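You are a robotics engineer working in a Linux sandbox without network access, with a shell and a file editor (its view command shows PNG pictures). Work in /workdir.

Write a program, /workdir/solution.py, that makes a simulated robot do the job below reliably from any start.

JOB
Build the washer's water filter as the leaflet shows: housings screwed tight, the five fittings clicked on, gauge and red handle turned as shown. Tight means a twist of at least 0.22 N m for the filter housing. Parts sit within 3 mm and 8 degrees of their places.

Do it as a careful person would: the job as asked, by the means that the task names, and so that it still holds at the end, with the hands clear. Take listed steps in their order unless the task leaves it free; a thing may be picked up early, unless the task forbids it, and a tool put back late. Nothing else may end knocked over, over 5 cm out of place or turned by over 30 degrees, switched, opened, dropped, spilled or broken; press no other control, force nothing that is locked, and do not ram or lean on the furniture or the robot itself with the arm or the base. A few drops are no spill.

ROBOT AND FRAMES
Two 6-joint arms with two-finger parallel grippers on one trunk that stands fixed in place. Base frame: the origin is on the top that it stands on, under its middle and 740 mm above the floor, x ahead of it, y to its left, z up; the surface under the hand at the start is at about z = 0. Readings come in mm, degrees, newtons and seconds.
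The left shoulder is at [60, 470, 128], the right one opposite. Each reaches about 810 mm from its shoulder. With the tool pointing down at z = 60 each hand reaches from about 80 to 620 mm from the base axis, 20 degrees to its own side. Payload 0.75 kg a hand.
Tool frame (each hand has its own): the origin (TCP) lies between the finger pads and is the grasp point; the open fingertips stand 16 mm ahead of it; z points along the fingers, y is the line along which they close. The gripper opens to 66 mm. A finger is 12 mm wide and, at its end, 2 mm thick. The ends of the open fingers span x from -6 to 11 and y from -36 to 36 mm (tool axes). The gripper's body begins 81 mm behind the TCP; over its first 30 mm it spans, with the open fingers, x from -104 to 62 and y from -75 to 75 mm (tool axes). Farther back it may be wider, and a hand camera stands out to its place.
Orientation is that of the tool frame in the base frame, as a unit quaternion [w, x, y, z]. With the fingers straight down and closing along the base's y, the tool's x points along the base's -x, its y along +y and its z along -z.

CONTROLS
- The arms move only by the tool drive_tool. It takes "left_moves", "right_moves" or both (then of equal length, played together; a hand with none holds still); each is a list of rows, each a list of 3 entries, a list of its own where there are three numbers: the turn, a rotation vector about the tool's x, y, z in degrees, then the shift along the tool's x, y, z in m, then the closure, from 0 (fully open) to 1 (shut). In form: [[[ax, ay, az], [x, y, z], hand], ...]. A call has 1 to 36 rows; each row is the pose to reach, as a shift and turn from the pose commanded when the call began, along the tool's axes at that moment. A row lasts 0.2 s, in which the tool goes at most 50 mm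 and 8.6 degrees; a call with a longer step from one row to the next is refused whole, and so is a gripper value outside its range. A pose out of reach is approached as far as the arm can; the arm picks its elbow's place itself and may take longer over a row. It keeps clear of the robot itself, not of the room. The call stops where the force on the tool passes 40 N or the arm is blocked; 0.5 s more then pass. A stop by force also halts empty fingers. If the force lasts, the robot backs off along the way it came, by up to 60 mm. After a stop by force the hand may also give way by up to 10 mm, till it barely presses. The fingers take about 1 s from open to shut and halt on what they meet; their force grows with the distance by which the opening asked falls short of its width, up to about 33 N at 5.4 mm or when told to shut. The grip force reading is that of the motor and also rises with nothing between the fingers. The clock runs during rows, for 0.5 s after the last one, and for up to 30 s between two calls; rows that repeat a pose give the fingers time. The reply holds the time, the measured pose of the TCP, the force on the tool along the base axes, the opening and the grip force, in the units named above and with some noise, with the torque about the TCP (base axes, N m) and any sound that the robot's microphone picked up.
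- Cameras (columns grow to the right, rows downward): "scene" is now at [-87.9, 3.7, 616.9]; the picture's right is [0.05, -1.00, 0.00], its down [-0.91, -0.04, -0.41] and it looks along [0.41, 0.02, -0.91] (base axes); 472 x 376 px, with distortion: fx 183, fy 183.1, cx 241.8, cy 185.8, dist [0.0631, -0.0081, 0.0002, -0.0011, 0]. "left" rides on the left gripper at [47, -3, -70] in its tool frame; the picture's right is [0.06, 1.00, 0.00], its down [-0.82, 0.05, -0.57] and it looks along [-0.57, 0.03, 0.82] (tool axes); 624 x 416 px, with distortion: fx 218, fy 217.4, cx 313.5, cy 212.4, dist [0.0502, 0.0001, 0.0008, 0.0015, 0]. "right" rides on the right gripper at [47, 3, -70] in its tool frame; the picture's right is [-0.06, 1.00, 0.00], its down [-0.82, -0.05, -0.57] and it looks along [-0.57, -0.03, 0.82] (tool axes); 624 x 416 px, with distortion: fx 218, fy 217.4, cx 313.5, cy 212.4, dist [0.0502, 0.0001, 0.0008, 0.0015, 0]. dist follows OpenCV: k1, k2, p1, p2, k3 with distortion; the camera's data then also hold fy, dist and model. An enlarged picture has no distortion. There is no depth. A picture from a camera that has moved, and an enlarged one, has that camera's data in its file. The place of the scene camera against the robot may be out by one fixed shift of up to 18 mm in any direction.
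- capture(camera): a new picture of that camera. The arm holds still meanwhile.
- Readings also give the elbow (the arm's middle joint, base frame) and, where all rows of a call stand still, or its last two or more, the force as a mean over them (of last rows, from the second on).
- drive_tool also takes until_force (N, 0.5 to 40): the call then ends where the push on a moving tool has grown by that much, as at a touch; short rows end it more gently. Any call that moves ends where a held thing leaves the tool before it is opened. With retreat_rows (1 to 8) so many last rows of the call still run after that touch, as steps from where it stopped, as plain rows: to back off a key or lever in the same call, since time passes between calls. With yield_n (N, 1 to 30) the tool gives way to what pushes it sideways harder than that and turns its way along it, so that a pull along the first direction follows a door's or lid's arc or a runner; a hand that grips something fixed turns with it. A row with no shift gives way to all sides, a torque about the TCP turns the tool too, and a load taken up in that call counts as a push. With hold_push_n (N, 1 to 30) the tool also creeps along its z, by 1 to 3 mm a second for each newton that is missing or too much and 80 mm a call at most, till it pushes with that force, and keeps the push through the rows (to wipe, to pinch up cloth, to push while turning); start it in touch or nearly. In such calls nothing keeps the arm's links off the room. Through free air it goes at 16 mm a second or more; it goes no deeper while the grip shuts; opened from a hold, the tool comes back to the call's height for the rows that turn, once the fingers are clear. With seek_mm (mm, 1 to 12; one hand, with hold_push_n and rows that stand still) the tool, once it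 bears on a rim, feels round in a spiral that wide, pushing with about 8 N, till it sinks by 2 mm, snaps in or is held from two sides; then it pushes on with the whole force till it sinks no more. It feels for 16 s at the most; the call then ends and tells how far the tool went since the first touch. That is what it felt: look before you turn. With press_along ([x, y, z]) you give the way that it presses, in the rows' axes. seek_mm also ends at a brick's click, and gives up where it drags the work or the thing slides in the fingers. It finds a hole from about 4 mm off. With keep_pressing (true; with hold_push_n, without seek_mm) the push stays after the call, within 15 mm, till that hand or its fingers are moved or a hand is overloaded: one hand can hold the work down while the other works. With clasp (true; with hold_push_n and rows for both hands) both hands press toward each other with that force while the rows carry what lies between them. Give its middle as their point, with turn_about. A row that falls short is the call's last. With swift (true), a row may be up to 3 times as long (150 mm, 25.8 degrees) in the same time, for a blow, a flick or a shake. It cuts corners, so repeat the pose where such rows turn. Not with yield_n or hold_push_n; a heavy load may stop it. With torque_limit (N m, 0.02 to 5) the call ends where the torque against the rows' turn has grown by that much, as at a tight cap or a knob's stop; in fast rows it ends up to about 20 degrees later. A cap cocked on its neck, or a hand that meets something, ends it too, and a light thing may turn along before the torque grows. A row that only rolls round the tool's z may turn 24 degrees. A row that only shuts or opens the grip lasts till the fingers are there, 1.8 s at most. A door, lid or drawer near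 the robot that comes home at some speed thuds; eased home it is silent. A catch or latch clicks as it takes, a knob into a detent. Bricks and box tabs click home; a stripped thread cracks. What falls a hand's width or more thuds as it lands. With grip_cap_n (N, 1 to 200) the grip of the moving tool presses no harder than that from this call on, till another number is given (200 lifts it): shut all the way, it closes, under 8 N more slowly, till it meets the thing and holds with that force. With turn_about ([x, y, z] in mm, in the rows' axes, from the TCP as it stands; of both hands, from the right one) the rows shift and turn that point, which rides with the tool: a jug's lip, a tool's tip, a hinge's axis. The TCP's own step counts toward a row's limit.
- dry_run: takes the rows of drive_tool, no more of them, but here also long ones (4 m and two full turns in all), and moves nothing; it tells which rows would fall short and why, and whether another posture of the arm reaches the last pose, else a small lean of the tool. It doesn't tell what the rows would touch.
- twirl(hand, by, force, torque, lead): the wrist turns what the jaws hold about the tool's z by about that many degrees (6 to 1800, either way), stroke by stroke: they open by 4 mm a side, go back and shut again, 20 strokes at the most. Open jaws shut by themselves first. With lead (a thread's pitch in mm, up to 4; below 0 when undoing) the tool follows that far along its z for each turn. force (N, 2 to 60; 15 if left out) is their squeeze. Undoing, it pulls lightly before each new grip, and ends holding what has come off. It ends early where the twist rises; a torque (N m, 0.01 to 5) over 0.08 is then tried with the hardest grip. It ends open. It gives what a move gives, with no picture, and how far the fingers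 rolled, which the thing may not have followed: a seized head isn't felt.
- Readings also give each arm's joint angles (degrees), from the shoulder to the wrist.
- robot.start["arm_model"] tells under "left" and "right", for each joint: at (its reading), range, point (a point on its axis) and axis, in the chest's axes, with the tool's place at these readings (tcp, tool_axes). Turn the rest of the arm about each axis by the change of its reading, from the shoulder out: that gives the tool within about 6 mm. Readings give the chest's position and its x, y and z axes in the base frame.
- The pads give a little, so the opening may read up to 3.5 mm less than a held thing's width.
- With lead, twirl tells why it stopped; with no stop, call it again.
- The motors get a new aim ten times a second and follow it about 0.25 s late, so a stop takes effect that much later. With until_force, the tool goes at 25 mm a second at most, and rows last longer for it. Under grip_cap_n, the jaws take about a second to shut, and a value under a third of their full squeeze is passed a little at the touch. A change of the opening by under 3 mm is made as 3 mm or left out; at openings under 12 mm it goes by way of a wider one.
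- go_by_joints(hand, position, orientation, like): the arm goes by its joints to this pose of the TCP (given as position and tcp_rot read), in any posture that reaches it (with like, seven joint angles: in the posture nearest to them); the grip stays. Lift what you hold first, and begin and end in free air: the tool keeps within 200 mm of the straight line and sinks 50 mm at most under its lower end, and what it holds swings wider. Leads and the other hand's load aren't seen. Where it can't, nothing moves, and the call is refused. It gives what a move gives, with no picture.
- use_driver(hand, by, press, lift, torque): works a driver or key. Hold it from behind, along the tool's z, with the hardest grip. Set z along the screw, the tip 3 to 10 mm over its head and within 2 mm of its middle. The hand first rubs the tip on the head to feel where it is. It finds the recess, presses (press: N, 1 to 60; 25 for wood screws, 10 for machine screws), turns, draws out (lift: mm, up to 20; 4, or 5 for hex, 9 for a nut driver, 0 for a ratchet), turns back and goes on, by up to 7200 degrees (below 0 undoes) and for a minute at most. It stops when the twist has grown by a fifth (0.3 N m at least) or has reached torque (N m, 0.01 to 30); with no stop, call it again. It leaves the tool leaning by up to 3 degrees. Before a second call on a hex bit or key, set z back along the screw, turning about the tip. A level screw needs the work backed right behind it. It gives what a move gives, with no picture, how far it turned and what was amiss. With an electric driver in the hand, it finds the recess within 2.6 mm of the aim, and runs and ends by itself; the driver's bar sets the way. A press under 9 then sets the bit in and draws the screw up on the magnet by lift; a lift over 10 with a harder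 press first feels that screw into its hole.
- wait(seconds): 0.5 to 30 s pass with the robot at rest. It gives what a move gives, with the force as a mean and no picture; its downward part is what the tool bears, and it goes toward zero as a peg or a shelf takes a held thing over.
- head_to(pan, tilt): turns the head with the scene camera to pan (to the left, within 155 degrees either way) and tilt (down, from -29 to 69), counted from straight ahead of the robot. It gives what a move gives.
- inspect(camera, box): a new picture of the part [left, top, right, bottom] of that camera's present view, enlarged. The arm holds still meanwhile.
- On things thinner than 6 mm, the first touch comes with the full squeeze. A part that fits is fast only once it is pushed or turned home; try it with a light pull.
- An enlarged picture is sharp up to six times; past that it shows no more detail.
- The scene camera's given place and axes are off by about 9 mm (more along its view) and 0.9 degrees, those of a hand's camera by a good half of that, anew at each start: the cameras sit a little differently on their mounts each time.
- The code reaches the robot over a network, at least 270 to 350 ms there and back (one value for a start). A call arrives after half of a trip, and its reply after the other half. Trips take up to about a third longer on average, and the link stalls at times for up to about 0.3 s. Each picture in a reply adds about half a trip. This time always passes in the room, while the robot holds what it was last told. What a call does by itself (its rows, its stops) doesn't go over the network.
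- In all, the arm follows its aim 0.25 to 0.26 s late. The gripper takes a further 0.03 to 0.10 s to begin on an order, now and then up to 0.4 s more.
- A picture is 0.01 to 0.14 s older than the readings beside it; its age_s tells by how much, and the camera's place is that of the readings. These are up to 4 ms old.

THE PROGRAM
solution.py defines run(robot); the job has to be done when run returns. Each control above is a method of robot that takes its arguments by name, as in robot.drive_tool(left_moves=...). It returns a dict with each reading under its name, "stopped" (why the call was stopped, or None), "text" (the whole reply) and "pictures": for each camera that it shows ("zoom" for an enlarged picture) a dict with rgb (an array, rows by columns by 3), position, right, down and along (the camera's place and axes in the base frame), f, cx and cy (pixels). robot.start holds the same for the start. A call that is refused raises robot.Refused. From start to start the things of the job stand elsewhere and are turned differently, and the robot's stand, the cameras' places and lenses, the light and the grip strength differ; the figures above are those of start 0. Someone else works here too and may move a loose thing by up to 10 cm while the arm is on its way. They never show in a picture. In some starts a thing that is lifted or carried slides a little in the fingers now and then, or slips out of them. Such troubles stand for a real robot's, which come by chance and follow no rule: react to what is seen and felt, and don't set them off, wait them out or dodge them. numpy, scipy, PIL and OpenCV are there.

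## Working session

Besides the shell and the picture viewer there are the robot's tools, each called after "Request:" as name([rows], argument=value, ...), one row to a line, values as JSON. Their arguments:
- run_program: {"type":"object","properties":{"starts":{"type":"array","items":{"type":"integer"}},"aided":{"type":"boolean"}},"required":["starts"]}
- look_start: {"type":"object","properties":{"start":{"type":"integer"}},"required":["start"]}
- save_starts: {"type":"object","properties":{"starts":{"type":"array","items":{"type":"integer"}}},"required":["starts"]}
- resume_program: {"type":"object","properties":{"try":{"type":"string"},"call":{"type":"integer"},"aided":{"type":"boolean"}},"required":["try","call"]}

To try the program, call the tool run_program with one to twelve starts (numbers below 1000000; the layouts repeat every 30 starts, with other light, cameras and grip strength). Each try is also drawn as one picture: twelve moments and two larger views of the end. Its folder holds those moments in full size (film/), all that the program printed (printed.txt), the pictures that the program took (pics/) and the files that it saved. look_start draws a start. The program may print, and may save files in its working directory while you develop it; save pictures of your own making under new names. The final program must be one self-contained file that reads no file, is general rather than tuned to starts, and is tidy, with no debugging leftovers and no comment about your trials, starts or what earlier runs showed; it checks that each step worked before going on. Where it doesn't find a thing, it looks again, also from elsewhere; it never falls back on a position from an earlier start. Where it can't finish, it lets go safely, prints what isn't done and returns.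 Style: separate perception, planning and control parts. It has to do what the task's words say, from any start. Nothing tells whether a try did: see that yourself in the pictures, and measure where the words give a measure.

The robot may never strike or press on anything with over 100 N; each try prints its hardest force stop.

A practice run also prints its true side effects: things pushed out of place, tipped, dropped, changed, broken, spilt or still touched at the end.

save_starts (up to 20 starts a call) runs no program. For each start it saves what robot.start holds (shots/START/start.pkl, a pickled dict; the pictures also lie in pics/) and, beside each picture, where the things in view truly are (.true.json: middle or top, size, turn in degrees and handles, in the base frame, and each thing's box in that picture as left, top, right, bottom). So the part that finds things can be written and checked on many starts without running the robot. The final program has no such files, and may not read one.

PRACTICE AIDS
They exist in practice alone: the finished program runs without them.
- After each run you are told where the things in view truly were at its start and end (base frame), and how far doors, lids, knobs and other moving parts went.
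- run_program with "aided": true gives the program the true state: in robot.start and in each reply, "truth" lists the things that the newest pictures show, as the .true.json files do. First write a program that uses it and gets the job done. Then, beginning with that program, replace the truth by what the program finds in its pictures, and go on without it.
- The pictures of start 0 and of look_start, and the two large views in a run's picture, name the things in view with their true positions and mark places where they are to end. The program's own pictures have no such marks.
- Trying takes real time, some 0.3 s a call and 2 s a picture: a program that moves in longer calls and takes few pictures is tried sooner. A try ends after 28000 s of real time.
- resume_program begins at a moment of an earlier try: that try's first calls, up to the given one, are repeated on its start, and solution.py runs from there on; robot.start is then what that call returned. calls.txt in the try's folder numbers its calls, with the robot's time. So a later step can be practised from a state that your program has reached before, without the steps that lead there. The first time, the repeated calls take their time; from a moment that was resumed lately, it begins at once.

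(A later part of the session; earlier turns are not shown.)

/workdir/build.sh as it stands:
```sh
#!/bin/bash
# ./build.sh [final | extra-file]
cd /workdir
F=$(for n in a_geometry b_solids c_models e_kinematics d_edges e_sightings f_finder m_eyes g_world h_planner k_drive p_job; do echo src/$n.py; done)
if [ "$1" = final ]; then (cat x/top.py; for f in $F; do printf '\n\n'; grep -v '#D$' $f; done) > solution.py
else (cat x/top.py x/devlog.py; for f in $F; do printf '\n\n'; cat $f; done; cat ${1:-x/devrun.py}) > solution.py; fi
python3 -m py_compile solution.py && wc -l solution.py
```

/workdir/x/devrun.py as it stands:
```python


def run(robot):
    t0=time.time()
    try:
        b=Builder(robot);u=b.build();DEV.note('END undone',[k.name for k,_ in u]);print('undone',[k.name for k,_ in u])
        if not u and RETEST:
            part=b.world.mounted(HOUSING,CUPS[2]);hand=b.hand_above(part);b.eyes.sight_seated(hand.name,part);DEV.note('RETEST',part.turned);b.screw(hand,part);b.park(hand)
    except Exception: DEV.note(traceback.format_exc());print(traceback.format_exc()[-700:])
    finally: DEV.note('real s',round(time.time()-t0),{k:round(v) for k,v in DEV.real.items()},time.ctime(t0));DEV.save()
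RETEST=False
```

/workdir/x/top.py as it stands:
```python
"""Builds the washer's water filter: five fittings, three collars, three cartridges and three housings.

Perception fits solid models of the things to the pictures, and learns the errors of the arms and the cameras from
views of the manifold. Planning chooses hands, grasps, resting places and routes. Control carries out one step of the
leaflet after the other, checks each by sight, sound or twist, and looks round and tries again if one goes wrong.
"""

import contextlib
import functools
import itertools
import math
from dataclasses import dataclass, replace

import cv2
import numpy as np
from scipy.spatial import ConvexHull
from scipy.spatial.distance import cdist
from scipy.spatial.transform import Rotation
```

```bash
cd /workdir; grep -vE "settle|manifold (left|right)|fingers|lowered|push " runs/040_start222/log.txt | cut -c1-190 | tail -50
```

```text
  14     found collar 0 [413.  92.  -4.] 893 0.66 0.92 err [-13.1 -12.8  -8.6] tilt 0/1
  14     found pressure gauge 180 [ 194. -304.   13.] 451 0.41 0.75 err [-13.6  -8.6  -4.2] tilt 180/179
  14     found outlet coupling 90 [381. -81.  10.] 652 0.59 0.7 err [-17.  -10.3  -2.6] tilt 90/89
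  43     manifold scene 0.79 395 px 76 [ 11.71  -2.63 -10.7   -1.33  -0.23  -0.7 ]
  43   table 1.09
  43     found sediment cartridge 0 [  22. -117.   45.] 1460 0.79 0.88 err [-5.8 -1.7 -1.2] tilt 0/0
  43     found carbon cartridge 0 [ 492. -110.   44.] 2265 0.55 0.87 err [-4.8  0.2 -1.6] tilt 0/1
  43     found resin cartridge 0 [ 461. -269.   45.] 3367 0.78 0.93 err [-4.   0.2 -1.1] tilt 0/0
  43     found housing 90 [280. 247.  27.] 4632 0.72 0.69 err [-8.2  0.4 -0.2] tilt 90/89
  43     found housing 90 [475. -11.  26.] 4835 0.69 0.63 err [-6.2  0.6 -1.1] tilt 90/90
  43     found housing 90 [111. 140.  27.] 4010 0.75 0.73 err [-8.2 -1.   0.2] tilt 90/89
  43     found collar 0 [399. 322.   4.] 1002 0.7 0.93 err [-8.8  1.2 -0.6] tilt 0/0
  43     found collar 0 [416. 207.   4.] 975 0.7 0.9 err [-8.   0.3 -0.6] tilt 0/0
  43     found collar 0 [419. 106.   4.] 908 0.67 0.92 err [-6.9  0.9 -0.6] tilt 0/0
  43     found pressure gauge 180 [ 202. -296.   17.] 464 0.42 0.77 err [-5.6 -0.6 -0.1] tilt 180/179
  43     found outlet coupling 90 [392. -70.  12.] 666 0.61 0.7 err [-5.7  0.6 -0.9] tilt 90/90
  43 state [  0.31   0.1   -0.69  -1.65   2.84   2.62   0.    -0.4   -0.16  -0.31   0.04   0.     2.46   2.26   6.19  -0.28   0.08   0.11   1.15   0.39  -0.76  -3.03   2.39  -2.3    0.    -0
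  -3.62 -11.69  -0.13  -0.41   0.1   -8.6    6.65   4.45   0.07  -1.04   0.62 267.76 -72.1  -96.4 ]
  43 == pressure gauge (66.0, -36.0)
  87  move pressure gauge right lean 132 cost 8.3 -> 90
  89     part [(54, 0.07, 0.36), (610, 0.53, 0.49)] [ 1.22 -0.44 -2.48  0.04 -0.12  0.01] err [-4.4 -0.1  2.4] tilt 180/179
  92     part [(39, 0.05, 0.33), (475, 0.42, 0.45)] [ 0.31  0.12 -0.11  0.12 -0.12  0.06] err [-4.1 -0.2  2.5] tilt 180/179
  95   gripped F [-1.5, 0.1, 5.8] Tz 0.06 w 24.0 32.9
  97     held 0.28 63 [ 0.05  0.08 -0.1  -0.   -0.02  0.01] g [ 8.89 -0.06  1.74]
 134   put down at [ 218.57 -344.85   20.19] 90
 138     held 0.4 88 [ 0.07  0.12  1.78  0.15 -0.27  0.  ] g [ 7.47 -0.09  2.97]
 146     part [(286, 0.27, 0.6)] [0.61 0.28 4.21 0.33 0.19 0.  ] err [-5.9 -0.1 -0.1] tilt 90/89
 214  move pressure gauge right lean 55 cost 8.8 -> 0
 217     part [(241, 0.35, 0.43)] [-1.38  0.45  0.86 -1.19 -0.51 -0.  ] err [-5.1  1.3 -1.1] tilt 90/89
 217     searched 244 0.36 0.45 [ -1.59   0.39   0.73  -1.07  -1.51 -60.06] err [-4.8  1.3 -1.3] tilt 90/89
 279  move pressure gauge right lean 55 cost 9.2 -> 0
 281     part [(247, 0.35, 0.5)] [-0.23 -1.24 -0.39 -0.12 -0.46 -0.  ] err [-4.3  1.1 -2.5] tilt 90/89
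 281     searched 247 0.35 0.5 [-0.23 -1.24 -0.39 -0.12 -0.46 -0.  ] err [-4.3  1.1 -2.5] tilt 90/89
 284     part [(285, 0.4, 0.48)] [-0.64 -1.51 -0.14 -0.07  2.44  0.01] err [-4.3  1.  -4. ] tilt 90/89
 287   gripped F [-2.4, 0.6, 8.3] Tz -0.05 w 38.9 32.8
 289     held 0.56 76 [ 0.75  2.27  1.56 -0.13  0.06  0.01] g [22.77  0.16 18.88]
 313   put down at [  90. -210.    0.] 0
 316     held 0.64 89 [ 0.55  1.22  0.52  0.11 -0.58 -0.21] g [23.11  0.4  17.5 ]
 324     part [(660, 0.5, 0.91)] [-0.15  0.05  1.16 -0.21  0.12  0.01] err [-9.2  2.6  1.3] tilt 0/0
 345  move pressure gauge right lean 0 cost 3.9 -> None
 348     part [(1228, 0.85, 0.63)] [-2.46 -1.96 -0.38 -0.   -0.12  0.12] err [-7.1  0.3  0.9] tilt 0/0
 351     part [(1118, 0.8, 0.54)] [-0.75 -0.37  1.67  0.21  0.1   0.12] err [-6.6 -0.4  2.6] tilt 0/0
 354   gripped F [0.2, -0.6, 10.9] Tz 0.01 w 39.2 33.2
 356     held 0.54 98 [ 0.51  0.75 -0.36  0.35 -0.22 -0.  ] g [ 1.46 -0.08 33.91]
 359     held 0.67 126 [ 0.25  0.34 -2.27 -0.3   0.23 -0.  ] g [ 1.01 -0.12 36.17]
 359     miss [ 1.95 -0.76 17.45 -0.31  0.54  0.28]
 361     held 0.58 108 [-0.03 -0.07  0.01 -0.13  0.1  -0.  ] g [ 1.09 -0.13 36.16]
 361     miss [-0.3  -0.59  4.46 -0.02  0.43 -0.08]
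 370    !! drive_tool None snap
 374     seated 0.69 103 [ 0.1  -0.01 -0.03  0.16 -0.01 -0.  ] -0.12 TRUE xy [0.8 0.9] z [38.0, 72.0] yaw 0 tilt 0 mani [274.0, -72.0] -97.0
```

```bash
cd /workdir && ./build.sh
```

```text
2468 solution.py
```

Request:
run_program(starts=[224,226,231,104,105,106,107,108,109,110,111,112], aided=true)

```text
start 224: the program ran to its end; ended at 1874 s after 1366 calls; force stops 0; side effects: none; picture: runs/041_start224/film.png
truly, at the start (base frame, mm): filter manifold middle [318.0, -29.0, 34.0], turned -100.0 degrees; sealing collar middle [197.0, 242.0, 5.0], turned -93.0 degrees; sediment cartridge middle [312.0, -303.0, 46.0], turned 47.0 degrees; sealing collar middle [416.0, 217.0, 5.0], turned -136.0 degrees; carbon cartridge middle [226.0, -388.0, 46.0], turned -115.0 degrees; sealing collar middle [276.0, 254.0, 5.0], turned -92.0 degrees; resin cartridge middle [118.0, -174.0, 46.0], turned -73.0 degrees; filter housing middle [495.0, 426.0, 27.0], turned -37.0 degrees; filter housing middle [514.0, 303.0, 27.0], turned 5.0 degrees; filter housing middle [273.0, 365.0, 27.0], turned 158.0 degrees; inlet coupling middle [190.0, -296.0, 13.0], turned 33.0 degrees; outlet coupling middle [539.0, -261.0, 13.0], turned -106.0 degrees; valve handle middle [471.0, -230.0, 12.0], turned 124.0 degrees; bleed cap middle [447.0, -338.0, 10.0], turned -161.0 degrees; pressure gauge middle [109.0, -10.0, 17.0], turned -67.0 degrees; filter leaflet middle [680.0, 38.0, 133.0], turned -83.0 degrees
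truly, at the end (base frame, mm): filter manifold middle [320.0, -27.0, 34.0], turned -101.0 degrees; sealing collar middle [330.0, -118.0, 39.0], turned -101.0 degrees; sediment cartridge middle [364.0, 53.0, 80.0], turned 6.0 degrees; sealing collar middle [365.0, 54.0, 39.0], turned -127.0 degrees; carbon cartridge middle [348.0, -33.0, 80.0], turned -88.0 degrees; sealing collar middle [348.0, -33.0, 39.0], turned 6.0 degrees; resin cartridge middle [330.0, -120.0, 80.0], turned -101.0 degrees; filter housing middle [330.0, -119.0, 89.0], turned 1.0 degrees; filter housing middle [365.0, 54.0, 90.0], turned 0.0 degrees; filter housing middle [348.0, -33.0, 89.0], turned -165.0 degrees; inlet coupling middle [312.0, 115.0, 59.0], turned -144.0 degrees; outlet coupling middle [258.0, -155.0, 59.0], turned -38.0 degrees; valve handle middle [298.0, 45.0, 53.0], turned -100.0 degrees; bleed cap middle [285.0, -20.0, 48.0], turned -112.0 degrees; pressure gauge middle [272.0, -85.0, 55.0], turned -102.0 degrees
valve handle: there is no room to put the valve handle down
While clearing the hands: there is no room to put the valve handle down
While clearing the hands: there is no room to put the valve handle down
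undone []

start 226: the program ran to its end; ended at 2084 s after 1911 calls; force stops 0; side effects: none; picture: runs/041_start226/film.png
truly, at the start (base frame, mm): filter manifold middle [169.0, -67.0, 34.0], turned 103.0 degrees; sealing collar middle [292.0, 343.0, 5.0], turned -121.0 degrees; sediment cartridge middle [420.0, -27.0, 46.0], turned 147.0 degrees; sealing collar middle [274.0, 223.0, 5.0], turned 75.0 degrees; carbon cartridge middle [318.0, 45.0, 46.0], turned -117.0 degrees; sealing collar middle [371.0, -111.0, 5.0], turned -164.0 degrees; resin cartridge middle [509.0, -126.0, 46.0], turned 59.0 degrees; filter housing middle [482.0, 307.0, 27.0], turned 38.0 degrees; filter housing middle [507.0, 169.0, 27.0], turned 112.0 degrees; filter housing middle [381.0, 162.0, 27.0], turned -157.0 degrees; inlet coupling middle [195.0, -391.0, 13.0], turned 29.0 degrees; outlet coupling middle [606.0, -250.0, 13.0], turned 100.0 degrees; valve handle middle [451.0, -235.0, 12.0], turned -36.0 degrees; bleed cap middle [366.0, -189.0, 10.0], turned -44.0 degrees; pressure gauge middle [302.0, -326.0, 17.0], turned 118.0 degrees; filter leaflet middle [677.0, 34.0, 133.0], turned -95.0 degrees
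truly, at the end (base frame, mm): filter manifold middle [169.0, -68.0, 34.0], turned 103.0 degrees; sealing collar middle [122.0, 11.0, 39.0], turned -154.0 degrees; sediment cartridge middle [161.0, -160.0, 80.0], turned -33.0 degrees; sealing collar middle [142.0, -75.0, 39.0], turned 35.0 degrees; carbon cartridge middle [141.0, -74.0, 80.0], turned -92.0 degrees; sealing collar middle [161.0, -159.0, 39.0], turned -123.0 degrees; resin cartridge middle [120.0, 11.0, 80.0], turned -137.0 degrees; filter housing middle [121.0, 11.0, 89.0], turned 25.0 degrees; filter housing middle [141.0, -74.0, 89.0], turned -162.0 degrees; filter housing middle [162.0, -160.0, 89.0], turned 70.0 degrees; inlet coupling middle [235.0, -194.0, 59.0], turned -3.0 degrees; outlet coupling middle [172.0, 75.0, 59.0], turned 58.0 degrees; valve handle middle [219.0, -124.0, 53.0], turned 103.0 degrees; bleed cap middle [204.0, -60.0, 48.0], turned -16.0 degrees; pressure gauge middle [188.0, 5.0, 55.0], turned 104.0 degrees
inlet coupling: the inlet coupling is not where it was
undone []

start 231: the program ran to its end; ended at 2437 s after 1645 calls; force stops 0; side effects: none; picture: runs/041_start231/film.png
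truly, at the start (base frame, mm): filter manifold middle [353.0, -12.0, 34.0], turned 102.0 degrees; sealing collar middle [413.0, 224.0, 5.0], turned 109.0 degrees; sediment cartridge middle [266.0, -259.0, 46.0], turned 141.0 degrees; sealing collar middle [65.0, 188.0, 5.0], turned 24.0 degrees; carbon cartridge middle [341.0, -301.0, 46.0], turned 44.0 degrees; sealing collar middle [212.0, 434.0, 5.0], turned -77.0 degrees; resin cartridge middle [84.0, -95.0, 46.0], turned -75.0 degrees; filter housing middle [349.0, 359.0, 27.0], turned 10.0 degrees; filter housing middle [294.0, 239.0, 27.0], turned -98.0 degrees; filter housing middle [533.0, 280.0, 27.0], turned -8.0 degrees; inlet coupling middle [449.0, -385.0, 13.0], turned -94.0 degrees; outlet coupling middle [321.0, -372.0, 13.0], turned -136.0 degrees; valve handle middle [94.0, -303.0, 12.0], turned -21.0 degrees; bleed cap middle [119.0, -176.0, 10.0], turned 53.0 degrees; pressure gauge middle [186.0, -146.0, 17.0], turned 128.0 degrees; filter leaflet middle [687.0, -49.0, 133.0], turned -84.0 degrees
truly, at the end (base frame, mm): filter manifold middle [352.0, -13.0, 34.0], turned 102.0 degrees; sealing collar middle [307.0, 68.0, 39.0], turned 178.0 degrees; sediment cartridge middle [342.0, -105.0, 80.0], turned 135.0 degrees; sealing collar middle [343.0, -104.0, 38.0], turned 79.0 degrees; carbon cartridge middle [325.0, -19.0, 80.0], turned 71.0 degrees; sealing collar middle [324.0, -18.0, 39.0], turned -169.0 degrees; resin cartridge middle [306.0, 68.0, 80.0], turned 172.0 degrees; filter housing middle [307.0, 68.0, 89.0], turned 69.0 degrees; filter housing middle [343.0, -104.0, 89.0], turned 121.0 degrees; filter housing middle [325.0, -18.0, 89.0], turned -94.0 degrees; inlet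 coupling middle [415.0, -140.0, 59.0], turned -10.0 degrees; outlet coupling middle [359.0, 130.0, 59.0], turned 74.0 degrees; valve handle middle [401.0, -70.0, 53.0], turned 101.0 degrees; bleed cap middle [387.0, -5.0, 48.0], turned -172.0 degrees; pressure gauge middle [374.0, 59.0, 55.0], turned 102.0 degrees
valve handle: the fingers closed to 33.0 mm on the valve handle
valve handle: stopped in row 5 (right hand): the held thing left the tool; the commanded pose is now the measured one
pressure gauge: stopped in row 5 (left hand): the held thing left the tool; the commanded pose is now the measured one
collar: stopped in row 19 (left hand): the held thing left the tool; the commanded pose is now the measured one
collar: the fingers closed to 0.0 mm on the collar
housing: the housing is not where it was
undone []

start 104: the program ran to its end; ended at 1917 s after 1418 calls; force stops 0; side effects: none; picture: runs/041_start104/film.png
truly, at the start (base frame, mm): filter manifold middle [318.0, -29.0, 34.0], turned -100.0 degrees; sealing collar middle [197.0, 242.0, 5.0], turned -93.0 degrees; sediment cartridge middle [312.0, -303.0, 46.0], turned 47.0 degrees; sealing collar middle [416.0, 217.0, 5.0], turned -136.0 degrees; carbon cartridge middle [226.0, -388.0, 46.0], turned -115.0 degrees; sealing collar middle [276.0, 254.0, 5.0], turned -92.0 degrees; resin cartridge middle [118.0, -174.0, 46.0], turned -73.0 degrees; filter housing middle [495.0, 426.0, 27.0], turned -37.0 degrees; filter housing middle [514.0, 303.0, 27.0], turned 5.0 degrees; filter housing middle [273.0, 365.0, 27.0], turned 158.0 degrees; inlet coupling middle [190.0, -296.0, 13.0], turned 33.0 degrees; outlet coupling middle [539.0, -261.0, 13.0], turned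 -106.0 degrees; valve handle middle [471.0, -230.0, 12.0], turned 124.0 degrees; bleed cap middle [447.0, -338.0, 10.0], turned -161.0 degrees; pressure gauge middle [109.0, -10.0, 17.0], turned -67.0 degrees; filter leaflet middle [680.0, 38.0, 133.0], turned -83.0 degrees
truly, at the end (base frame, mm): filter manifold middle [318.0, -30.0, 34.0], turned -100.0 degrees; sealing collar middle [330.0, -121.0, 39.0], turned -86.0 degrees; sediment cartridge middle [359.0, 52.0, 80.0], turned 8.0 degrees; sealing collar middle [359.0, 52.0, 39.0], turned -144.0 degrees; carbon cartridge middle [345.0, -33.0, 80.0], turned -93.0 degrees; sealing collar middle [345.0, -34.0, 39.0], turned -1.0 degrees; resin cartridge middle [329.0, -121.0, 80.0], turned -100.0 degrees; filter housing middle [330.0, -121.0, 89.0], turned -9.0 degrees; filter housing middle [360.0, 52.0, 89.0], turned 138.0 degrees; filter housing middle [345.0, -34.0, 89.0], turned 153.0 degrees; inlet coupling middle [305.0, 113.0, 59.0], turned -175.0 degrees; outlet coupling middle [259.0, -160.0, 59.0], turned -39.0 degrees; valve handle middle [293.0, 42.0, 53.0], turned 81.0 degrees; bleed cap middle [282.0, -23.0, 48.0], turned -110.0 degrees; pressure gauge middle [271.0, -89.0, 55.0], turned -100.0 degrees
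undone []

start 105: the program ran to its end; ended at 2293 s after 2152 calls; force stops 0; side effects: none; picture: runs/041_start105/film.png
truly, at the start (base frame, mm): filter manifold middle [252.0, 100.0, 34.0], turned -88.0 degrees; sealing collar middle [114.0, 171.0, 5.0], turned 29.0 degrees; sediment cartridge middle [367.0, -278.0, 46.0], turned 25.0 degrees; sealing collar middle [393.0, 254.0, 5.0], turned 15.0 degrees; carbon cartridge middle [409.0, -80.0, 46.0], turned -84.0 degrees; sealing collar middle [397.0, 9.0, 5.0], turned 41.0 degrees; resin cartridge middle [242.0, -237.0, 46.0], turned -92.0 degrees; filter housing middle [542.0, 352.0, 27.0], turned 174.0 degrees; filter housing middle [300.0, 383.0, 27.0], turned -90.0 degrees; filter housing middle [200.0, 408.0, 27.0], turned -132.0 degrees; inlet coupling middle [370.0, 104.0, 13.0], turned 173.0 degrees; outlet coupling middle [80.0, -51.0, 13.0], turned 42.0 degrees; valve handle middle [453.0, -226.0, 12.0], turned -48.0 degrees; bleed cap middle [162.0, -109.0, 10.0], turned -33.0 degrees; pressure gauge middle [162.0, -218.0, 17.0], turned -30.0 degrees; filter leaflet middle [608.0, 73.0, 133.0], turned -106.0 degrees
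truly, at the end (base frame, mm): filter manifold middle [252.0, 100.0, 34.0], turned -88.0 degrees; sealing collar middle [283.0, 13.0, 39.0], turned 32.0 degrees; sediment cartridge middle [277.0, 190.0, 80.0], turned 119.0 degrees; sealing collar middle [278.0, 190.0, 39.0], turned 0.0 degrees; carbon cartridge middle [280.0, 102.0, 80.0], turned -26.0 degrees; sealing collar middle [279.0, 101.0, 39.0], turned 67.0 degrees; resin cartridge middle [283.0, 13.0, 81.0], turned -95.0 degrees; filter housing middle [283.0, 13.0, 89.0], turned -108.0 degrees; filter housing middle [277.0, 189.0, 89.0], turned 40.0 degrees; filter housing middle [280.0, 101.0, 89.0], turned 69.0 degrees; inlet coupling middle [212.0, 237.0, 60.0], turned 46.0 degrees; outlet coupling middle [220.0, -39.0, 59.0], turned -171.0 degrees; valve handle middle [214.0, 165.0, 53.0], turned -87.0 degrees; bleed cap middle [216.0, 99.0, 48.0], turned -165.0 degrees; pressure gauge middle [218.0, 33.0, 55.0], turned -88.0 degrees
valve handle: the valve handle is not where it was
valve handle: there is no room to put the valve handle down
undone []

start 106: the program ran to its end; ended at 2021 s after 1733 calls; force stops 0; side effects: none; picture: runs/041_start106/film.png
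truly, at the start (base frame, mm): filter manifold middle [169.0, -67.0, 34.0], turned 103.0 degrees; sealing collar middle [292.0, 343.0, 5.0], turned -121.0 degrees; sediment cartridge middle [420.0, -27.0, 46.0], turned 147.0 degrees; sealing collar middle [274.0, 223.0, 5.0], turned 75.0 degrees; carbon cartridge middle [318.0, 45.0, 46.0], turned -117.0 degrees; sealing collar middle [371.0, -111.0, 5.0], turned -164.0 degrees; resin cartridge middle [509.0, -126.0, 46.0], turned 59.0 degrees; filter housing middle [482.0, 307.0, 27.0], turned 38.0 degrees; filter housing middle [507.0, 169.0, 27.0], turned 112.0 degrees; filter housing middle [381.0, 162.0, 27.0], turned -157.0 degrees; inlet coupling middle [195.0, -391.0, 13.0], turned 29.0 degrees; outlet coupling middle [606.0, -250.0, 13.0], turned 100.0 degrees; valve handle middle [451.0, -235.0, 12.0], turned -36.0 degrees; bleed cap middle [366.0, -189.0, 10.0], turned -44.0 degrees; pressure gauge middle [302.0, -326.0, 17.0], turned 118.0 degrees; filter leaflet middle [677.0, 34.0, 133.0], turned -95.0 degrees
truly, at the end (base frame, mm): filter manifold middle [169.0, -69.0, 34.0], turned 103.0 degrees; sealing collar middle [121.0, 10.0, 38.0], turned -168.0 degrees; sediment cartridge middle [161.0, -162.0, 80.0], turned -155.0 degrees; sealing collar middle [141.0, -76.0, 39.0], turned 46.0 degrees; carbon cartridge middle [141.0, -76.0, 80.0], turned -92.0 degrees; sealing collar middle [162.0, -160.0, 39.0], turned -122.0 degrees; resin cartridge middle [121.0, 9.0, 80.0], turned -122.0 degrees; filter housing middle [121.0, 10.0, 89.0], turned 36.0 degrees; filter housing middle [141.0, -76.0, 89.0], turned 154.0 degrees; filter housing middle [162.0, -161.0, 89.0], turned 56.0 degrees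; inlet coupling middle [236.0, -195.0, 59.0], turned -64.0 degrees; outlet coupling middle [172.0, 74.0, 59.0], turned 117.0 degrees; valve handle middle [219.0, -125.0, 53.0], turned 105.0 degrees; bleed cap middle [204.0, -61.0, 48.0], turned -16.0 degrees; pressure gauge middle [188.0, 3.0, 55.0], turned 104.0 degrees
undone []

start 107: the program ran to its end; ended at 1923 s after 1483 calls; force stops 0; side effects: none; picture: runs/041_start107/film.png
truly, at the start (base frame, mm): filter manifold middle [295.0, -24.0, 34.0], turned -89.0 degrees; sealing collar middle [458.0, 96.0, 5.0], turned 78.0 degrees; sediment cartridge middle [478.0, -307.0, 46.0], turned 108.0 degrees; sealing collar middle [73.0, 209.0, 5.0], turned -154.0 degrees; carbon cartridge middle [468.0, -144.0, 46.0], turned 136.0 degrees; sealing collar middle [531.0, 226.0, 5.0], turned 159.0 degrees; resin cartridge middle [401.0, -142.0, 46.0], turned 12.0 degrees; filter housing middle [200.0, 357.0, 27.0], turned 37.0 degrees; filter housing middle [120.0, 93.0, 27.0], turned 91.0 degrees; filter housing middle [371.0, 238.0, 27.0], turned -74.0 degrees; inlet coupling middle [297.0, -281.0, 13.0], turned -83.0 degrees; outlet coupling middle [437.0, -27.0, 13.0], turned -86.0 degrees; valve handle middle [293.0, -449.0, 12.0], turned -166.0 degrees; bleed cap middle [193.0, -385.0, 10.0], turned 127.0 degrees; pressure gauge middle [443.0, -405.0, 17.0], turned -132.0 degrees; filter leaflet middle [674.0, -151.0, 133.0], turned -82.0 degrees
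truly, at the end (base frame, mm): filter manifold middle [295.0, -25.0, 34.0], turned -89.0 degrees; sealing collar middle [322.0, 64.0, 39.0], turned 68.0 degrees; sediment cartridge middle [320.0, 64.0, 80.0], turned -166.0 degrees; sealing collar middle [325.0, -112.0, 39.0], turned 175.0 degrees; carbon cartridge middle [323.0, -24.0, 80.0], turned 166.0 degrees; sealing collar middle [322.0, -25.0, 39.0], turned 102.0 degrees; resin cartridge middle [325.0, -113.0, 81.0], turned 11.0 degrees; filter housing middle [325.0, -112.0, 89.0], turned 59.0 degrees; filter housing middle [323.0, -24.0, 89.0], turned -7.0 degrees; filter housing middle [321.0, 64.0, 89.0], turned 40.0 degrees; inlet coupling middle [256.0, 112.0, 60.0], turned -21.0 degrees; outlet coupling middle [262.0, -164.0, 59.0], turned 122.0 degrees; valve handle middle [257.0, 40.0, 53.0], turned 92.0 degrees; bleed cap middle [259.0, -26.0, 48.0], turned 130.0 degrees; pressure gauge middle [260.0, -92.0, 55.0], turned -89.0 degrees
housing: stopped in row 5 (right hand): the held thing left the tool; the commanded pose is now the measured one
housing: stopped in row 6 (right hand): the held thing left the tool; the commanded pose is now the measured one
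undone []

start 108: the program ran to its end; ended at 1901 s after 1451 calls; force stops 0; side effects: none; picture: runs/041_start108/film.png
truly, at the start (base frame, mm): filter manifold middle [245.0, 58.0, 34.0], turned -30.0 degrees; sealing collar middle [370.0, 265.0, 5.0], turned 58.0 degrees; sediment cartridge middle [226.0, -282.0, 46.0], turned 50.0 degrees; sealing collar middle [38.0, 319.0, 5.0], turned 171.0 degrees; carbon cartridge middle [432.0, -269.0, 46.0], turned -115.0 degrees; sealing collar middle [437.0, 465.0, 5.0], turned -178.0 degrees; resin cartridge middle [471.0, -1.0, 46.0], turned 65.0 degrees; filter housing middle [357.0, 375.0, 27.0], turned 88.0 degrees; filter housing middle [496.0, 321.0, 27.0], turned -93.0 degrees; filter housing middle [163.0, 262.0, 27.0], turned 148.0 degrees; inlet coupling middle [423.0, -128.0, 13.0], turned -160.0 degrees; outlet coupling middle [483.0, -115.0, 13.0], turned 84.0 degrees; valve handle middle [328.0, -360.0, 12.0], turned -16.0 degrees; bleed cap middle [355.0, -261.0, 10.0], turned 158.0 degrees; pressure gauge middle [130.0, -216.0, 17.0], turned 135.0 degrees; filter leaflet middle [663.0, -61.0, 133.0], turned -81.0 degrees
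truly, at the end (base frame, mm): filter manifold middle [243.0, 60.0, 34.0], turned -29.0 degrees; sealing collar middle [180.0, 128.0, 39.0], turned 12.0 degrees; sediment cartridge middle [181.0, 127.0, 81.0], turned 81.0 degrees; sealing collar middle [256.0, 84.0, 38.0], turned -33.0 degrees; carbon cartridge middle [257.0, 85.0, 80.0], turned -42.0 degrees; sealing collar middle [333.0, 41.0, 39.0], turned 123.0 degrees; resin cartridge middle [334.0, 42.0, 81.0], turned 52.0 degrees; filter housing middle [334.0, 41.0, 89.0], turned 41.0 degrees; filter housing middle [257.0, 84.0, 89.0], turned 34.0 degrees; filter housing middle [180.0, 127.0, 89.0], turned 13.0 degrees; inlet coupling middle [105.0, 96.0, 59.0], turned -29.0 degrees; outlet coupling middle [346.0, -39.0, 59.0], turned -177.0 degrees; valve handle middle [168.0, 61.0, 53.0], turned -29.0 degrees; bleed cap middle [226.0, 28.0, 48.0], turned -127.0 degrees; pressure gauge middle [283.0, -4.0, 55.0], turned -29.0 degrees
undone []

start 109: the program ran to its end; ended at 2114 s after 1617 calls; force stops 0; side effects: none; picture: runs/041_start109/film.png
truly, at the start (base frame, mm): filter manifold middle [296.0, -66.0, 34.0], turned -90.0 degrees; sealing collar middle [413.0, 324.0, 5.0], turned -105.0 degrees; sediment cartridge middle [177.0, -288.0, 46.0], turned 105.0 degrees; sealing collar middle [455.0, 79.0, 5.0], turned -121.0 degrees; carbon cartridge middle [545.0, -264.0, 46.0], turned 88.0 degrees; sealing collar middle [141.0, 194.0, 5.0], turned -28.0 degrees; resin cartridge middle [90.0, -115.0, 46.0], turned 109.0 degrees; filter housing middle [234.0, 369.0, 27.0], turned 61.0 degrees; filter housing middle [512.0, -21.0, 27.0], turned 166.0 degrees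; filter housing middle [296.0, 181.0, 27.0], turned 85.0 degrees; inlet coupling middle [410.0, -142.0, 13.0], turned -23.0 degrees; outlet coupling middle [452.0, -407.0, 13.0], turned 118.0 degrees; valve handle middle [415.0, -17.0, 12.0], turned 173.0 degrees; bleed cap middle [411.0, -196.0, 10.0], turned -39.0 degrees; pressure gauge middle [183.0, -211.0, 17.0], turned -89.0 degrees; filter leaflet middle [686.0, 54.0, 133.0], turned -87.0 degrees
truly, at the end (base frame, mm): filter manifold middle [297.0, -65.0, 34.0], turned -90.0 degrees; sealing collar middle [325.0, -154.0, 39.0], turned -168.0 degrees; sediment cartridge middle [326.0, 23.0, 80.0], turned 149.0 degrees; sealing collar middle [325.0, 22.0, 39.0], turned -136.0 degrees; carbon cartridge middle [325.0, -66.0, 80.0], turned 113.0 degrees; sealing collar middle [325.0, -65.0, 39.0], turned -13.0 degrees; resin cartridge middle [324.0, -153.0, 80.0], turned 61.0 degrees; filter housing middle [325.0, -153.0, 89.0], turned 74.0 degrees; filter housing middle [326.0, 23.0, 89.0], turned 109.0 degrees; filter housing middle [325.0, -65.0, 89.0], turned -45.0 degrees; inlet coupling middle [262.0, 73.0, 59.0], turned -153.0 degrees; outlet coupling middle [261.0, -203.0, 59.0], turned 31.0 degrees; valve handle middle [262.0, 1.0, 53.0], turned -93.0 degrees; bleed cap middle [261.0, -65.0, 48.0], turned 6.0 degrees; pressure gauge middle [261.0, -131.0, 55.0], turned -89.0 degrees
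undone []

start 110: the program ran to its end; ended at 1960 s after 1417 calls; force stops 0; side effects: none; picture: runs/041_start110/film.png
truly, at the start (base frame, mm): filter manifold middle [305.0, -50.0, 34.0], turned -90.0 degrees; sealing collar middle [442.0, -62.0, 5.0], turned 46.0 degrees; sediment cartridge middle [20.0, -304.0, 46.0], turned -14.0 degrees; sealing collar middle [441.0, 59.0, 5.0], turned 90.0 degrees; carbon cartridge middle [466.0, -184.0, 46.0], turned -75.0 degrees; sealing collar middle [506.0, 179.0, 5.0], turned 171.0 degrees; resin cartridge middle [313.0, -315.0, 46.0], turned 154.0 degrees; filter housing middle [429.0, 297.0, 27.0], turned -40.0 degrees; filter housing middle [314.0, 207.0, 27.0], turned -115.0 degrees; filter housing middle [85.0, 278.0, 27.0], turned -84.0 degrees; inlet coupling middle [395.0, -327.0, 13.0], turned 31.0 degrees; outlet coupling middle [512.0, -370.0, 13.0], turned -7.0 degrees; valve handle middle [290.0, -390.0, 12.0], turned -23.0 degrees; bleed cap middle [322.0, -506.0, 10.0], turned -171.0 degrees; pressure gauge middle [184.0, -93.0, 17.0], turned 114.0 degrees; filter leaflet middle [662.0, -23.0, 133.0], turned -87.0 degrees
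truly, at the end (base frame, mm): filter manifold middle [306.0, -49.0, 34.0], turned -90.0 degrees; sealing collar middle [334.0, -50.0, 39.0], turned 31.0 degrees; sediment cartridge middle [334.0, 38.0, 80.0], turned -28.0 degrees; sealing collar middle [333.0, 39.0, 39.0], turned 75.0 degrees; carbon cartridge middle [335.0, -49.0, 80.0], turned -46.0 degrees; sealing collar middle [334.0, -137.0, 39.0], turned 82.0 degrees; resin cartridge middle [334.0, -138.0, 80.0], turned 169.0 degrees; filter housing middle [334.0, -49.0, 89.0], turned 9.0 degrees; filter housing middle [334.0, 39.0, 89.0], turned 41.0 degrees; filter housing middle [334.0, -137.0, 89.0], turned -62.0 degrees; inlet coupling middle [270.0, 89.0, 59.0], turned -14.0 degrees; outlet coupling middle [270.0, -187.0, 59.0], turned 107.0 degrees; valve handle middle [270.0, 17.0, 53.0], turned -89.0 degrees; bleed cap middle [270.0, -49.0, 48.0], turned -95.0 degrees; pressure gauge middle [270.0, -115.0, 55.0], turned -90.0 degrees
undone []

start 111: the program ran to its end; ended at 1810 s after 1152 calls; force stops 0; side effects: none; picture: runs/041_start111/film.png
truly, at the start (base frame, mm): filter manifold middle [353.0, -12.0, 34.0], turned 102.0 degrees; sealing collar middle [413.0, 224.0, 5.0], turned 109.0 degrees; sediment cartridge middle [266.0, -259.0, 46.0], turned 141.0 degrees; sealing collar middle [65.0, 188.0, 5.0], turned 24.0 degrees; carbon cartridge middle [341.0, -301.0, 46.0], turned 44.0 degrees; sealing collar middle [212.0, 434.0, 5.0], turned -77.0 degrees; resin cartridge middle [84.0, -95.0, 46.0], turned -75.0 degrees; filter housing middle [349.0, 359.0, 27.0], turned 10.0 degrees; filter housing middle [294.0, 239.0, 27.0], turned -98.0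 degrees; filter housing middle [533.0, 280.0, 27.0], turned -8.0 degrees; inlet coupling middle [449.0, -385.0, 13.0], turned -94.0 degrees; outlet coupling middle [321.0, -372.0, 13.0], turned -136.0 degrees; valve handle middle [94.0, -303.0, 12.0], turned -21.0 degrees; bleed cap middle [119.0, -176.0, 10.0], turned 53.0 degrees; pressure gauge middle [186.0, -146.0, 17.0], turned 128.0 degrees; filter leaflet middle [687.0, -49.0, 133.0], turned -84.0 degrees
truly, at the end (base frame, mm): filter manifold middle [352.0, -12.0, 34.0], turned 102.0 degrees; sealing collar middle [343.0, -104.0, 39.0], turned 70.0 degrees; sediment cartridge middle [343.0, -105.0, 81.0], turned 135.0 degrees; sealing collar middle [324.0, -17.0, 39.0], turned 61.0 degrees; carbon cartridge middle [325.0, -18.0, 80.0], turned 71.0 degrees; sealing collar middle [306.0, 69.0, 39.0], turned -163.0 degrees; resin cartridge middle [306.0, 69.0, 80.0], turned 174.0 degrees; filter housing middle [307.0, 69.0, 89.0], turned 68.0 degrees; filter housing middle [343.0, -103.0, 89.0], turned 125.0 degrees; filter housing middle [325.0, -17.0, 89.0], turned -22.0 degrees; inlet coupling middle [416.0, -139.0, 59.0], turned -17.0 degrees; outlet coupling middle [359.0, 131.0, 60.0], turned -33.0 degrees; valve handle middle [401.0, -69.0, 53.0], turned -76.0 degrees; bleed cap middle [387.0, -4.0, 48.0], turned -174.0 degrees; pressure gauge middle [374.0, 60.0, 55.0], turned 102.0 degrees
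undone []

start 112: the program ran to its end; ended at 1768 s after 1346 calls; force stops 0; side effects: none; picture: runs/041_start112/film.png
truly, at the start (base frame, mm): filter manifold middle [243.0, -102.0, 34.0], turned 77.0 degrees; sealing collar middle [466.0, 39.0, 5.0], turned -163.0 degrees; sediment cartridge middle [414.0, -425.0, 46.0], turned 111.0 degrees; sealing collar middle [414.0, 176.0, 5.0], turned -73.0 degrees; carbon cartridge middle [171.0, -368.0, 46.0], turned 28.0 degrees; sealing collar middle [145.0, 140.0, 5.0], turned -33.0 degrees; resin cartridge middle [609.0, -323.0, 46.0], turned 99.0 degrees; filter housing middle [487.0, -87.0, 27.0], turned 90.0 degrees; filter housing middle [179.0, 303.0, 27.0], turned 114.0 degrees; filter housing middle [300.0, 240.0, 27.0], turned 16.0 degrees; inlet coupling middle [403.0, -118.0, 13.0], turned -142.0 degrees; outlet coupling middle [267.0, -425.0, 13.0], turned -76.0 degrees; valve handle middle [334.0, -334.0, 12.0], turned -67.0 degrees; bleed cap middle [379.0, -57.0, 10.0], turned 53.0 degrees; pressure gauge middle [481.0, -294.0, 17.0], turned -19.0 degrees; filter leaflet middle [685.0, -51.0, 133.0], turned -91.0 degrees
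truly, at the end (base frame, mm): filter manifold middle [245.0, -104.0, 34.0], turned 75.0 degrees; sealing collar middle [218.0, -97.0, 39.0], turned 118.0 degrees; sediment cartridge middle [196.0, -181.0, 80.0], turned 166.0 degrees; carbon cartridge middle [217.0, -97.0, 80.0], turned -150.0 degrees; resin cartridge middle [240.0, -12.0, 80.0], turned -96.0 degrees; filter housing middle [195.0, -182.0, 89.0], turned 134.0 degrees; filter housing middle [240.0, -11.0, 89.0], turned 27.0 degrees; filter housing middle [218.0, -96.0, 89.0], turned 118.0 degrees; inlet coupling middle [245.0, -246.0, 59.0], turned 133.0 degrees; outlet coupling middle [315.0, 21.0, 59.0], turned -41.0 degrees; valve handle middle [263.0, -177.0, 53.0], turned 75.0 degrees; bleed cap middle [280.0, -113.0, 48.0], turned 113.0 degrees; pressure gauge middle [297.0, -49.0, 55.0], turned 75.0 degrees
undone []
```

```bash
cd /workdir; python3 endcheck.py '041' 10; grep -E "TROUBLE|SHORT|Error" runs/041_start*/log.txt | cut -c1-200
```

```text
collar 36 dist [1.08 1.24 1.93] tilt [  0.   0. 180.] z [0.5 0.5 0.5]
housing 36 dist [0.78 1.04 1.08] tilt [0. 0. 0.] z [-0.2 -0.2  0.8]
cartridge 36 dist [1.02 1.67 1.98] tilt [0. 1. 2.] z [-0.2  0.8  0.8]
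coupling 24 dist [0.95 1.16 1.76] tilt [0. 0. 0.] z [-0.3  0.4  0.7]
handle 12 dist [0.36 0.99 1.26] tilt [0. 0. 0.] z [0. 0. 0.]
cap 12 dist [0.37 0.67 0.93] tilt [0. 0. 0.] z [0. 0. 0.]
gauge 12 dist [0.46 1.22 1.37] tilt [0. 0. 0.] z [0. 0. 0.]
cartridge 2.0 0 [-0.    1.97 -0.2 ] 041_start226 (88.0, 28.0) 1909
cartridge 2.0 0 [-1.73 -0.89 -0.2 ] 041_start104 (0.0, 28.0) 1416
collar 1.9 0 [ 0.13 -1.86  0.5 ] 041_start104 (-88.0, 28.0) 1416
cartridge 1.9 0 [ 0.13 -1.86 -0.2 ] 041_start104 (-88.0, 28.0) 1416
coupling 1.8 0 [-0.57 -1.63 -0.3 ] 041_start104 (-138.0, -36.0) 1416
cartridge 1.7 0 [-1.2   1.22 -0.2 ] 041_start106 (88.0, 28.0) 1731
cartridge 1.6 1 [1.29 0.54 0.8 ] 041_start108 (-88.0, 28.0) 1449
collar 1.6 0 [-1.04  1.13  0.5 ] 041_start105 (-88.0, 28.0) 2150
cartridge 1.6 0 [-0.55 -1.45 -0.2 ] 041_start107 (-88.0, 28.0) 1481
cartridge 1.5 0 [ 1.38 -0.44 -0.2 ] 041_start224 (88.0, 28.0) 1364
runs/041_start105/log.txt: 549 TROUBLE the valve handle is not where it was
runs/041_start105/log.txt:1045 TROUBLE there is no room to put the valve handle down
runs/041_start107/log.txt:1147 TROUBLE stopped in row 5 (right hand): the held thing left the tool; the commanded pose is now the measured one
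runs/041_start107/log.txt:1172 TROUBLE stopped in row 6 (right hand): the held thing left the tool; the commanded pose is now the measured one
runs/041_start224/log.txt: 213 TROUBLE there is no room to put the valve handle down
runs/041_start224/log.txt: 237 TROUBLE in recover there is no room to put the valve handle down
runs/041_start224/log.txt: 261 TROUBLE in recover there is no room to put the valve handle down
runs/041_start226/log.txt: 156 TROUBLE the inlet coupling is not where it was
runs/041_start231/log.txt: 159 TROUBLE the fingers closed to 33.0 mm on the valve handle
runs/041_start231/log.txt: 188 TROUBLE stopped in row 5 (right hand): the held thing left the tool; the commanded pose is now the measured one
runs/041_start231/log.txt: 408 TROUBLE stopped in row 5 (left hand): the held thing left the tool; the commanded pose is now the measured one
runs/041_start231/log.txt: 676 TROUBLE stopped in row 19 (left hand): the held thing left the tool; the commanded pose is now the measured one
runs/041_start231/log.txt: 886 TROUBLE the fingers closed to 0.0 mm on the collar
runs/041_start231/log.txt:1194 TROUBLE the housing is not where it was
```

```bash
cd /workdir && grep -n "== valve handle" runs/041_start224/log.txt; awk '/== valve handle/{f=1} /== bleed/{f=0} f' runs/041_start224/log.txt | grep -vE "settle|manifold (left|right)|lowered|push " | cut -c1-190 | head -50; echo; awk '/== valve handle/{f=1} /== bleed/{f=0} f' runs/041_start105/log.txt | grep -vE "settle|manifold (left|right)|lowered|push " | cut -c1-190 | head -60
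```

```text
111: 172 == valve handle (-66.0, -36.0)
 172 == valve handle (-66.0, -36.0)
 198  move valve handle right lean 90 cost 7.0 -> 90
 200     part [(661, 0.56, 0.66), (486, 0.42, 0.54)] [ 0.59  0.08 -4.39 -0.27 -1.05 -3.94] err [ 3.7 -2.  -0.7] tilt 90/89
 203     part [(587, 0.52, 0.48)] [ 0.43 -0.46  0.14 -0.09  0.19  0.54] err [ 3.6 -1.5 -1.2] tilt 90/89
 206   gripped F [2.9, 2.0, 8.0] Tz -0.06 w 47.0 33.4
 208     held 0.64 152 [ -0.01  -0.65  -2.3  -10.63   0.69   4.6 ] g [29.41 -0.14  8.2 ]
 213 TROUBLE there is no room to put the valve handle down
 237 TROUBLE in recover there is no room to put the valve handle down
 261 TROUBLE in recover there is no room to put the valve handle down
 262    !! drive_tool stopped in row 1 (right hand): the force on the tool changed by as much as was asked; the commanded pose now lies on the row's line, as far along as the tool got None
 263    !! drive_tool None thud
 267    MOVED valve handle [483.0, -206.0, 15.0] tilt 0 by 999
 275     manifold scene 0.86 436 px 14 [-0.24  0.56 -0.28 -0.06  0.12  0.01]
 275     found valve handle 0 [ 491. -206.   15.] 671 0.56 0.82 err [ 7.8 -0.1 -0.4] tilt 0/0
 275  move valve handle right lean 0 cost 8.8 -> None
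 277     part [(463, 0.58, 0.64)] [ 2.61  3.5   1.39 -0.05  0.15  0.08] err [ 3.4 -0.6  1. ] tilt 0/0
 280     part [(407, 0.53, 0.63)] [ 0.07 -0.14 -0.12 -0.17  0.22 -0.63] err [ 3.4 -0.5  0.8] tilt 0/0
 283   gripped F [-0.7, -1.0, 7.3] Tz 0.02 w 22.9 33.6
 285     held 0.56 93 [-0.27 -0.07 -1.   -0.06  0.15  0.01] g [ 1.7   0.07 23.83]
 287     held 0.41 63 [-0.08  0.02 -0.06 -0.09  0.14 -0.29] g [ 1.62  0.05 23.9 ]
 287     miss [-1.69  1.93 19.2   0.18 -0.18  0.01]
 289     held 0.37 59 [-0.05  0.01 -0.13 -0.14  0.06 -0.17] g [ 1.57  0.04 24.02]
 289     miss [ 0.12  0.77  5.22 -0.05 -0.19 -0.35]
 302    !! drive_tool None snap
 306     seated 0.46 71 [ 0.46 -0.06 10.05  0.37  0.22  1.22] 0.28 TRUE xy [0.2 0. ] z [38.0, 68.0] yaw 2 tilt 0 mani [318.0, -29.0] -100.0

 451 == valve handle (-66.0, -36.0)
 547  move valve handle right lean -90 cost 7.8 -> 90
 549    MOVED valve handle [396.0, -207.0, 12.0] tilt 91 by 66
 549     part [(-648, -0.56, 0.0), (-643, -0.55, 0.0)] [-14.35   8.99  14.75  32.07   1.67   1.59] err [ 44.4 -18.7   0.8] tilt 91/122
 549     searched -643 -0.55 0.0 [-14.35   8.99  14.75  32.07   1.67   1.59] err [ 44.4 -18.7   0.8] tilt 91/122
 549 TROUBLE the valve handle is not where it was
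 562     manifold scene 0.85 444 px 14 [-0.61  0.43 -0.19  0.03  0.17  0.12]
 562     found valve handle 90 [ 402. -209.   11.] 721 0.55 0.79 err [ 6.2 -2.4 -1. ] tilt 90/89
 648  move valve handle right lean 90 cost 10.1 -> 90
 650     part [(689, 0.61, 0.59), (543, 0.51, 0.51)] [-1.44 -0.94  2.44  0.04  0.65  1.34] err [ 3.7 -3.4 -2. ] tilt 90/89
 653     part [(662, 0.59, 0.54)] [ 0.01  0.1   0.    0.11 -0.02  0.67] err [ 3.7 -3.4 -1.9] tilt 90/90
 656   gripped F [0.1, 0.8, 6.2] Tz 0.0 w 46.8 32.8
 658     held 0.58 118 [-0.11  0.05 -1.26  0.36  0.01  0.79] g [29.44 -0.21  6.7 ]
 710   put down at [  52.5  -192.99   11.78] 90
 714     held 0.67 146 [ -0.11  -0.84  -2.1  -12.46   0.93   1.45] g [31.55 -0.27  7.53]
 721     part [(616, 0.57, 0.65), (602, 0.56, 0.79)] [ 0.23  8.55 11.34 34.12  1.92 -4.15] err [ 4.6  2.4 -0.1] tilt 122/124
 748  move valve handle right lean 102 cost 23.3 -> 90
 750     part [(635, 0.59, 0.78), (637, 0.59, 0.78)] [ 0.08 -0.86  0.19  0.11 -0.03 -0.08] err [ 4.4  2.1 -0.9] tilt 122/124
 753     part [(560, 0.51, 0.74)] [ 0.26 -0.14 -0.14  0.04 -0.08  0.25] err [ 4.1  2.  -1. ] tilt 122/124
 757   gripped F [2.3, 0.9, 10.8] Tz 0.02 w 46.8 32.8
 759     held 0.7 135 [ 0.03 -0.07 -1.07 -0.08  0.04  0.06] g [27.76  0.08  6.96]
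 759   put down at [ 322.5  -162.99   11.8 ] 90
 762     held 0.69 140 [ 0.   -0.11  0.05 -0.13  0.1   0.13] g [27.73  0.08  7.07]
 770     part [(741, 0.61, 0.66), (595, 0.52, 0.57)] [-0.04 -2.03  1.1   0.26 -0.84 -1.45] err [ 5.3 -0.5 -2.3] tilt 90/90
 907  move valve handle right lean 90 cost 6.2 -> 90
 910     part [(693, 0.61, 0.6), (541, 0.5, 0.56)] [-0.2  -0.3  -0.41 -0.14 -0.01 -0.77] err [ 5.3 -0.9 -2.6] tilt 90/90
 913     part [(565, 0.51, 0.51)] [-0.15  0.32  0.14 -0.01  0.19  1.05] err [ 5.4 -0.9 -2.2] tilt 90/90
 917   gripped F [2.1, 0.1, 6.7] Tz 0.05 w 46.8 32.7
 919     held 0.52 111 [ 0.07  0.47 -1.07  0.16 -0.05 -0.1 ] g [26.85  0.21  6.11]
 970   put down at [  52.5  -192.99   11.8 ] 90
 973     held 0.53 112 [-0.05  0.19 -0.07  0.12  0.08  0.55] g [26.92  0.17  5.92]
 981     part [(637, 0.56, 0.69), (505, 0.47, 0.49)] [  2.44  -0.19   0.79  -0.12   0.27 -12.16] err [ 4.6  3.4 -0.4] tilt 90/89
1023  move valve handle left lean -48 cost 10.5 -> 0
1026     part [(507, 0.42, 0.74), (417, 0.3, 0.38)] [-0.23  1.18 -1.65 -0.59  0.28 -0.98] err [3.7 2.  0.9] tilt 90/89
1029     part [(375, 0.38, 0.72)] [ 0.03  0.02  0.63 -0.16  0.27  0.19] err [3.9 2.7 1. ] tilt 90/89
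1032   gripped F [-0.6, 6.9, 4.4] Tz 0.12 w 47.2 32.7
1034     held 0.53 83 [-0.53  1.19 -1.41  3.14  0.85  2.49] g [-17.05   0.15  25.28]
1045 TROUBLE there is no room to put the valve handle down
1062   put down at [412.5  107.01  11.62] 90
1066     held 0.49 77 [ 0.06 -0.01  0.05 -0.04 -0.04  0.01] g [-16.99   0.09  25.26]
1072     part [(514, 0.41, 0.67), (438, 0.31, 0.34)] [ 0.97  1.51  1.02 -0.48  0.4  -5.79] err [ 8.9 -3.   1. ] tilt 90/89
1083     manifold scene 0.85 446 px 12 [-0.29  0.04  0.01  0.01  0.08  0.05]
1083     found valve handle 90 [419. 122.  11.] 812 0.56 0.74 err [10.4 -3.  -0.9] tilt 90/90
1128  move valve handle left lean -42 cost 9.4 -> 0
1131     part [(466, 0.38, 0.72), (336, 0.23, 0.31)] [ 0.86  1.98 -0.31 -0.36 -0.21 -1.79] err [ 9.1 -2.7  0.9] tilt 90/89
1134     part [(232, 0.25, 0.6)] [-0.14 -0.05  0.63 -0.05  0.27  0.29] err [ 9.5 -2.1  0.9] tilt 90/89
1134     searched 232 0.25 0.6 [-0.14 -0.05  0.63 -0.05  0.27  0.29] err [ 9.5 -2.1  0.9] tilt 90/89
1137   gripped F [0.4, 2.2, 4.9] Tz -0.13 w 47.6 32.7
1139     held 0.51 84 [-0.31  0.62 -0.65  0.65  0.13  0.55] g [-12.32   0.24  25.15]
1152   put down at [ 30. 270.   0.] 0
1156     held 0.63 100 [ 0.5  -0.37 -1.02  0.16 -0.08 -0.23] g [-12.65  -0.15  26.23]
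1164     part [(259, 0.34, 0.81)] [ 0.02 -0.11  0.11  0.03 -0.13  0.07] err [8.8 1.1 0.1] tilt 0/0
1166  move valve handle left lean 0 cost 4.5 -> None
1168     part [(536, 0.68, 0.52)] [-2.2  -0.25  0.6  -0.21 -0.06 -0.61] err [11.   1.3  0.7] tilt 0/0
1171     part [(217, 0.28, 0.49)] [ 0.32 -0.05 -0.87  0.1  -0.16 -0.94] err [10.7  1.4 -0.2] tilt 0/0
1171     searched 217 0.28 0.49 [ 0.32 -0.05 -0.87  0.1  -0.16 -0.94] err [10.7  1.4 -0.2] tilt 0/0
1174   gripped F [0.9, -2.5, 11.0] Tz 0.01 w 23.2 33.0
1176     held 0.37 79 [ 1.45  0.19 -0.06 -0.16 -0.04  2.77] g [ 2.56  0.25 22.22]
1178     held 0.33 61 [-0.09 -0.12  0.6  -0.03 -0.02 -1.29] g [ 2.65  0.13 21.62]
1178     miss [ 0.49  0.63 21.13 -0.14 -0.08 -1.66]
```

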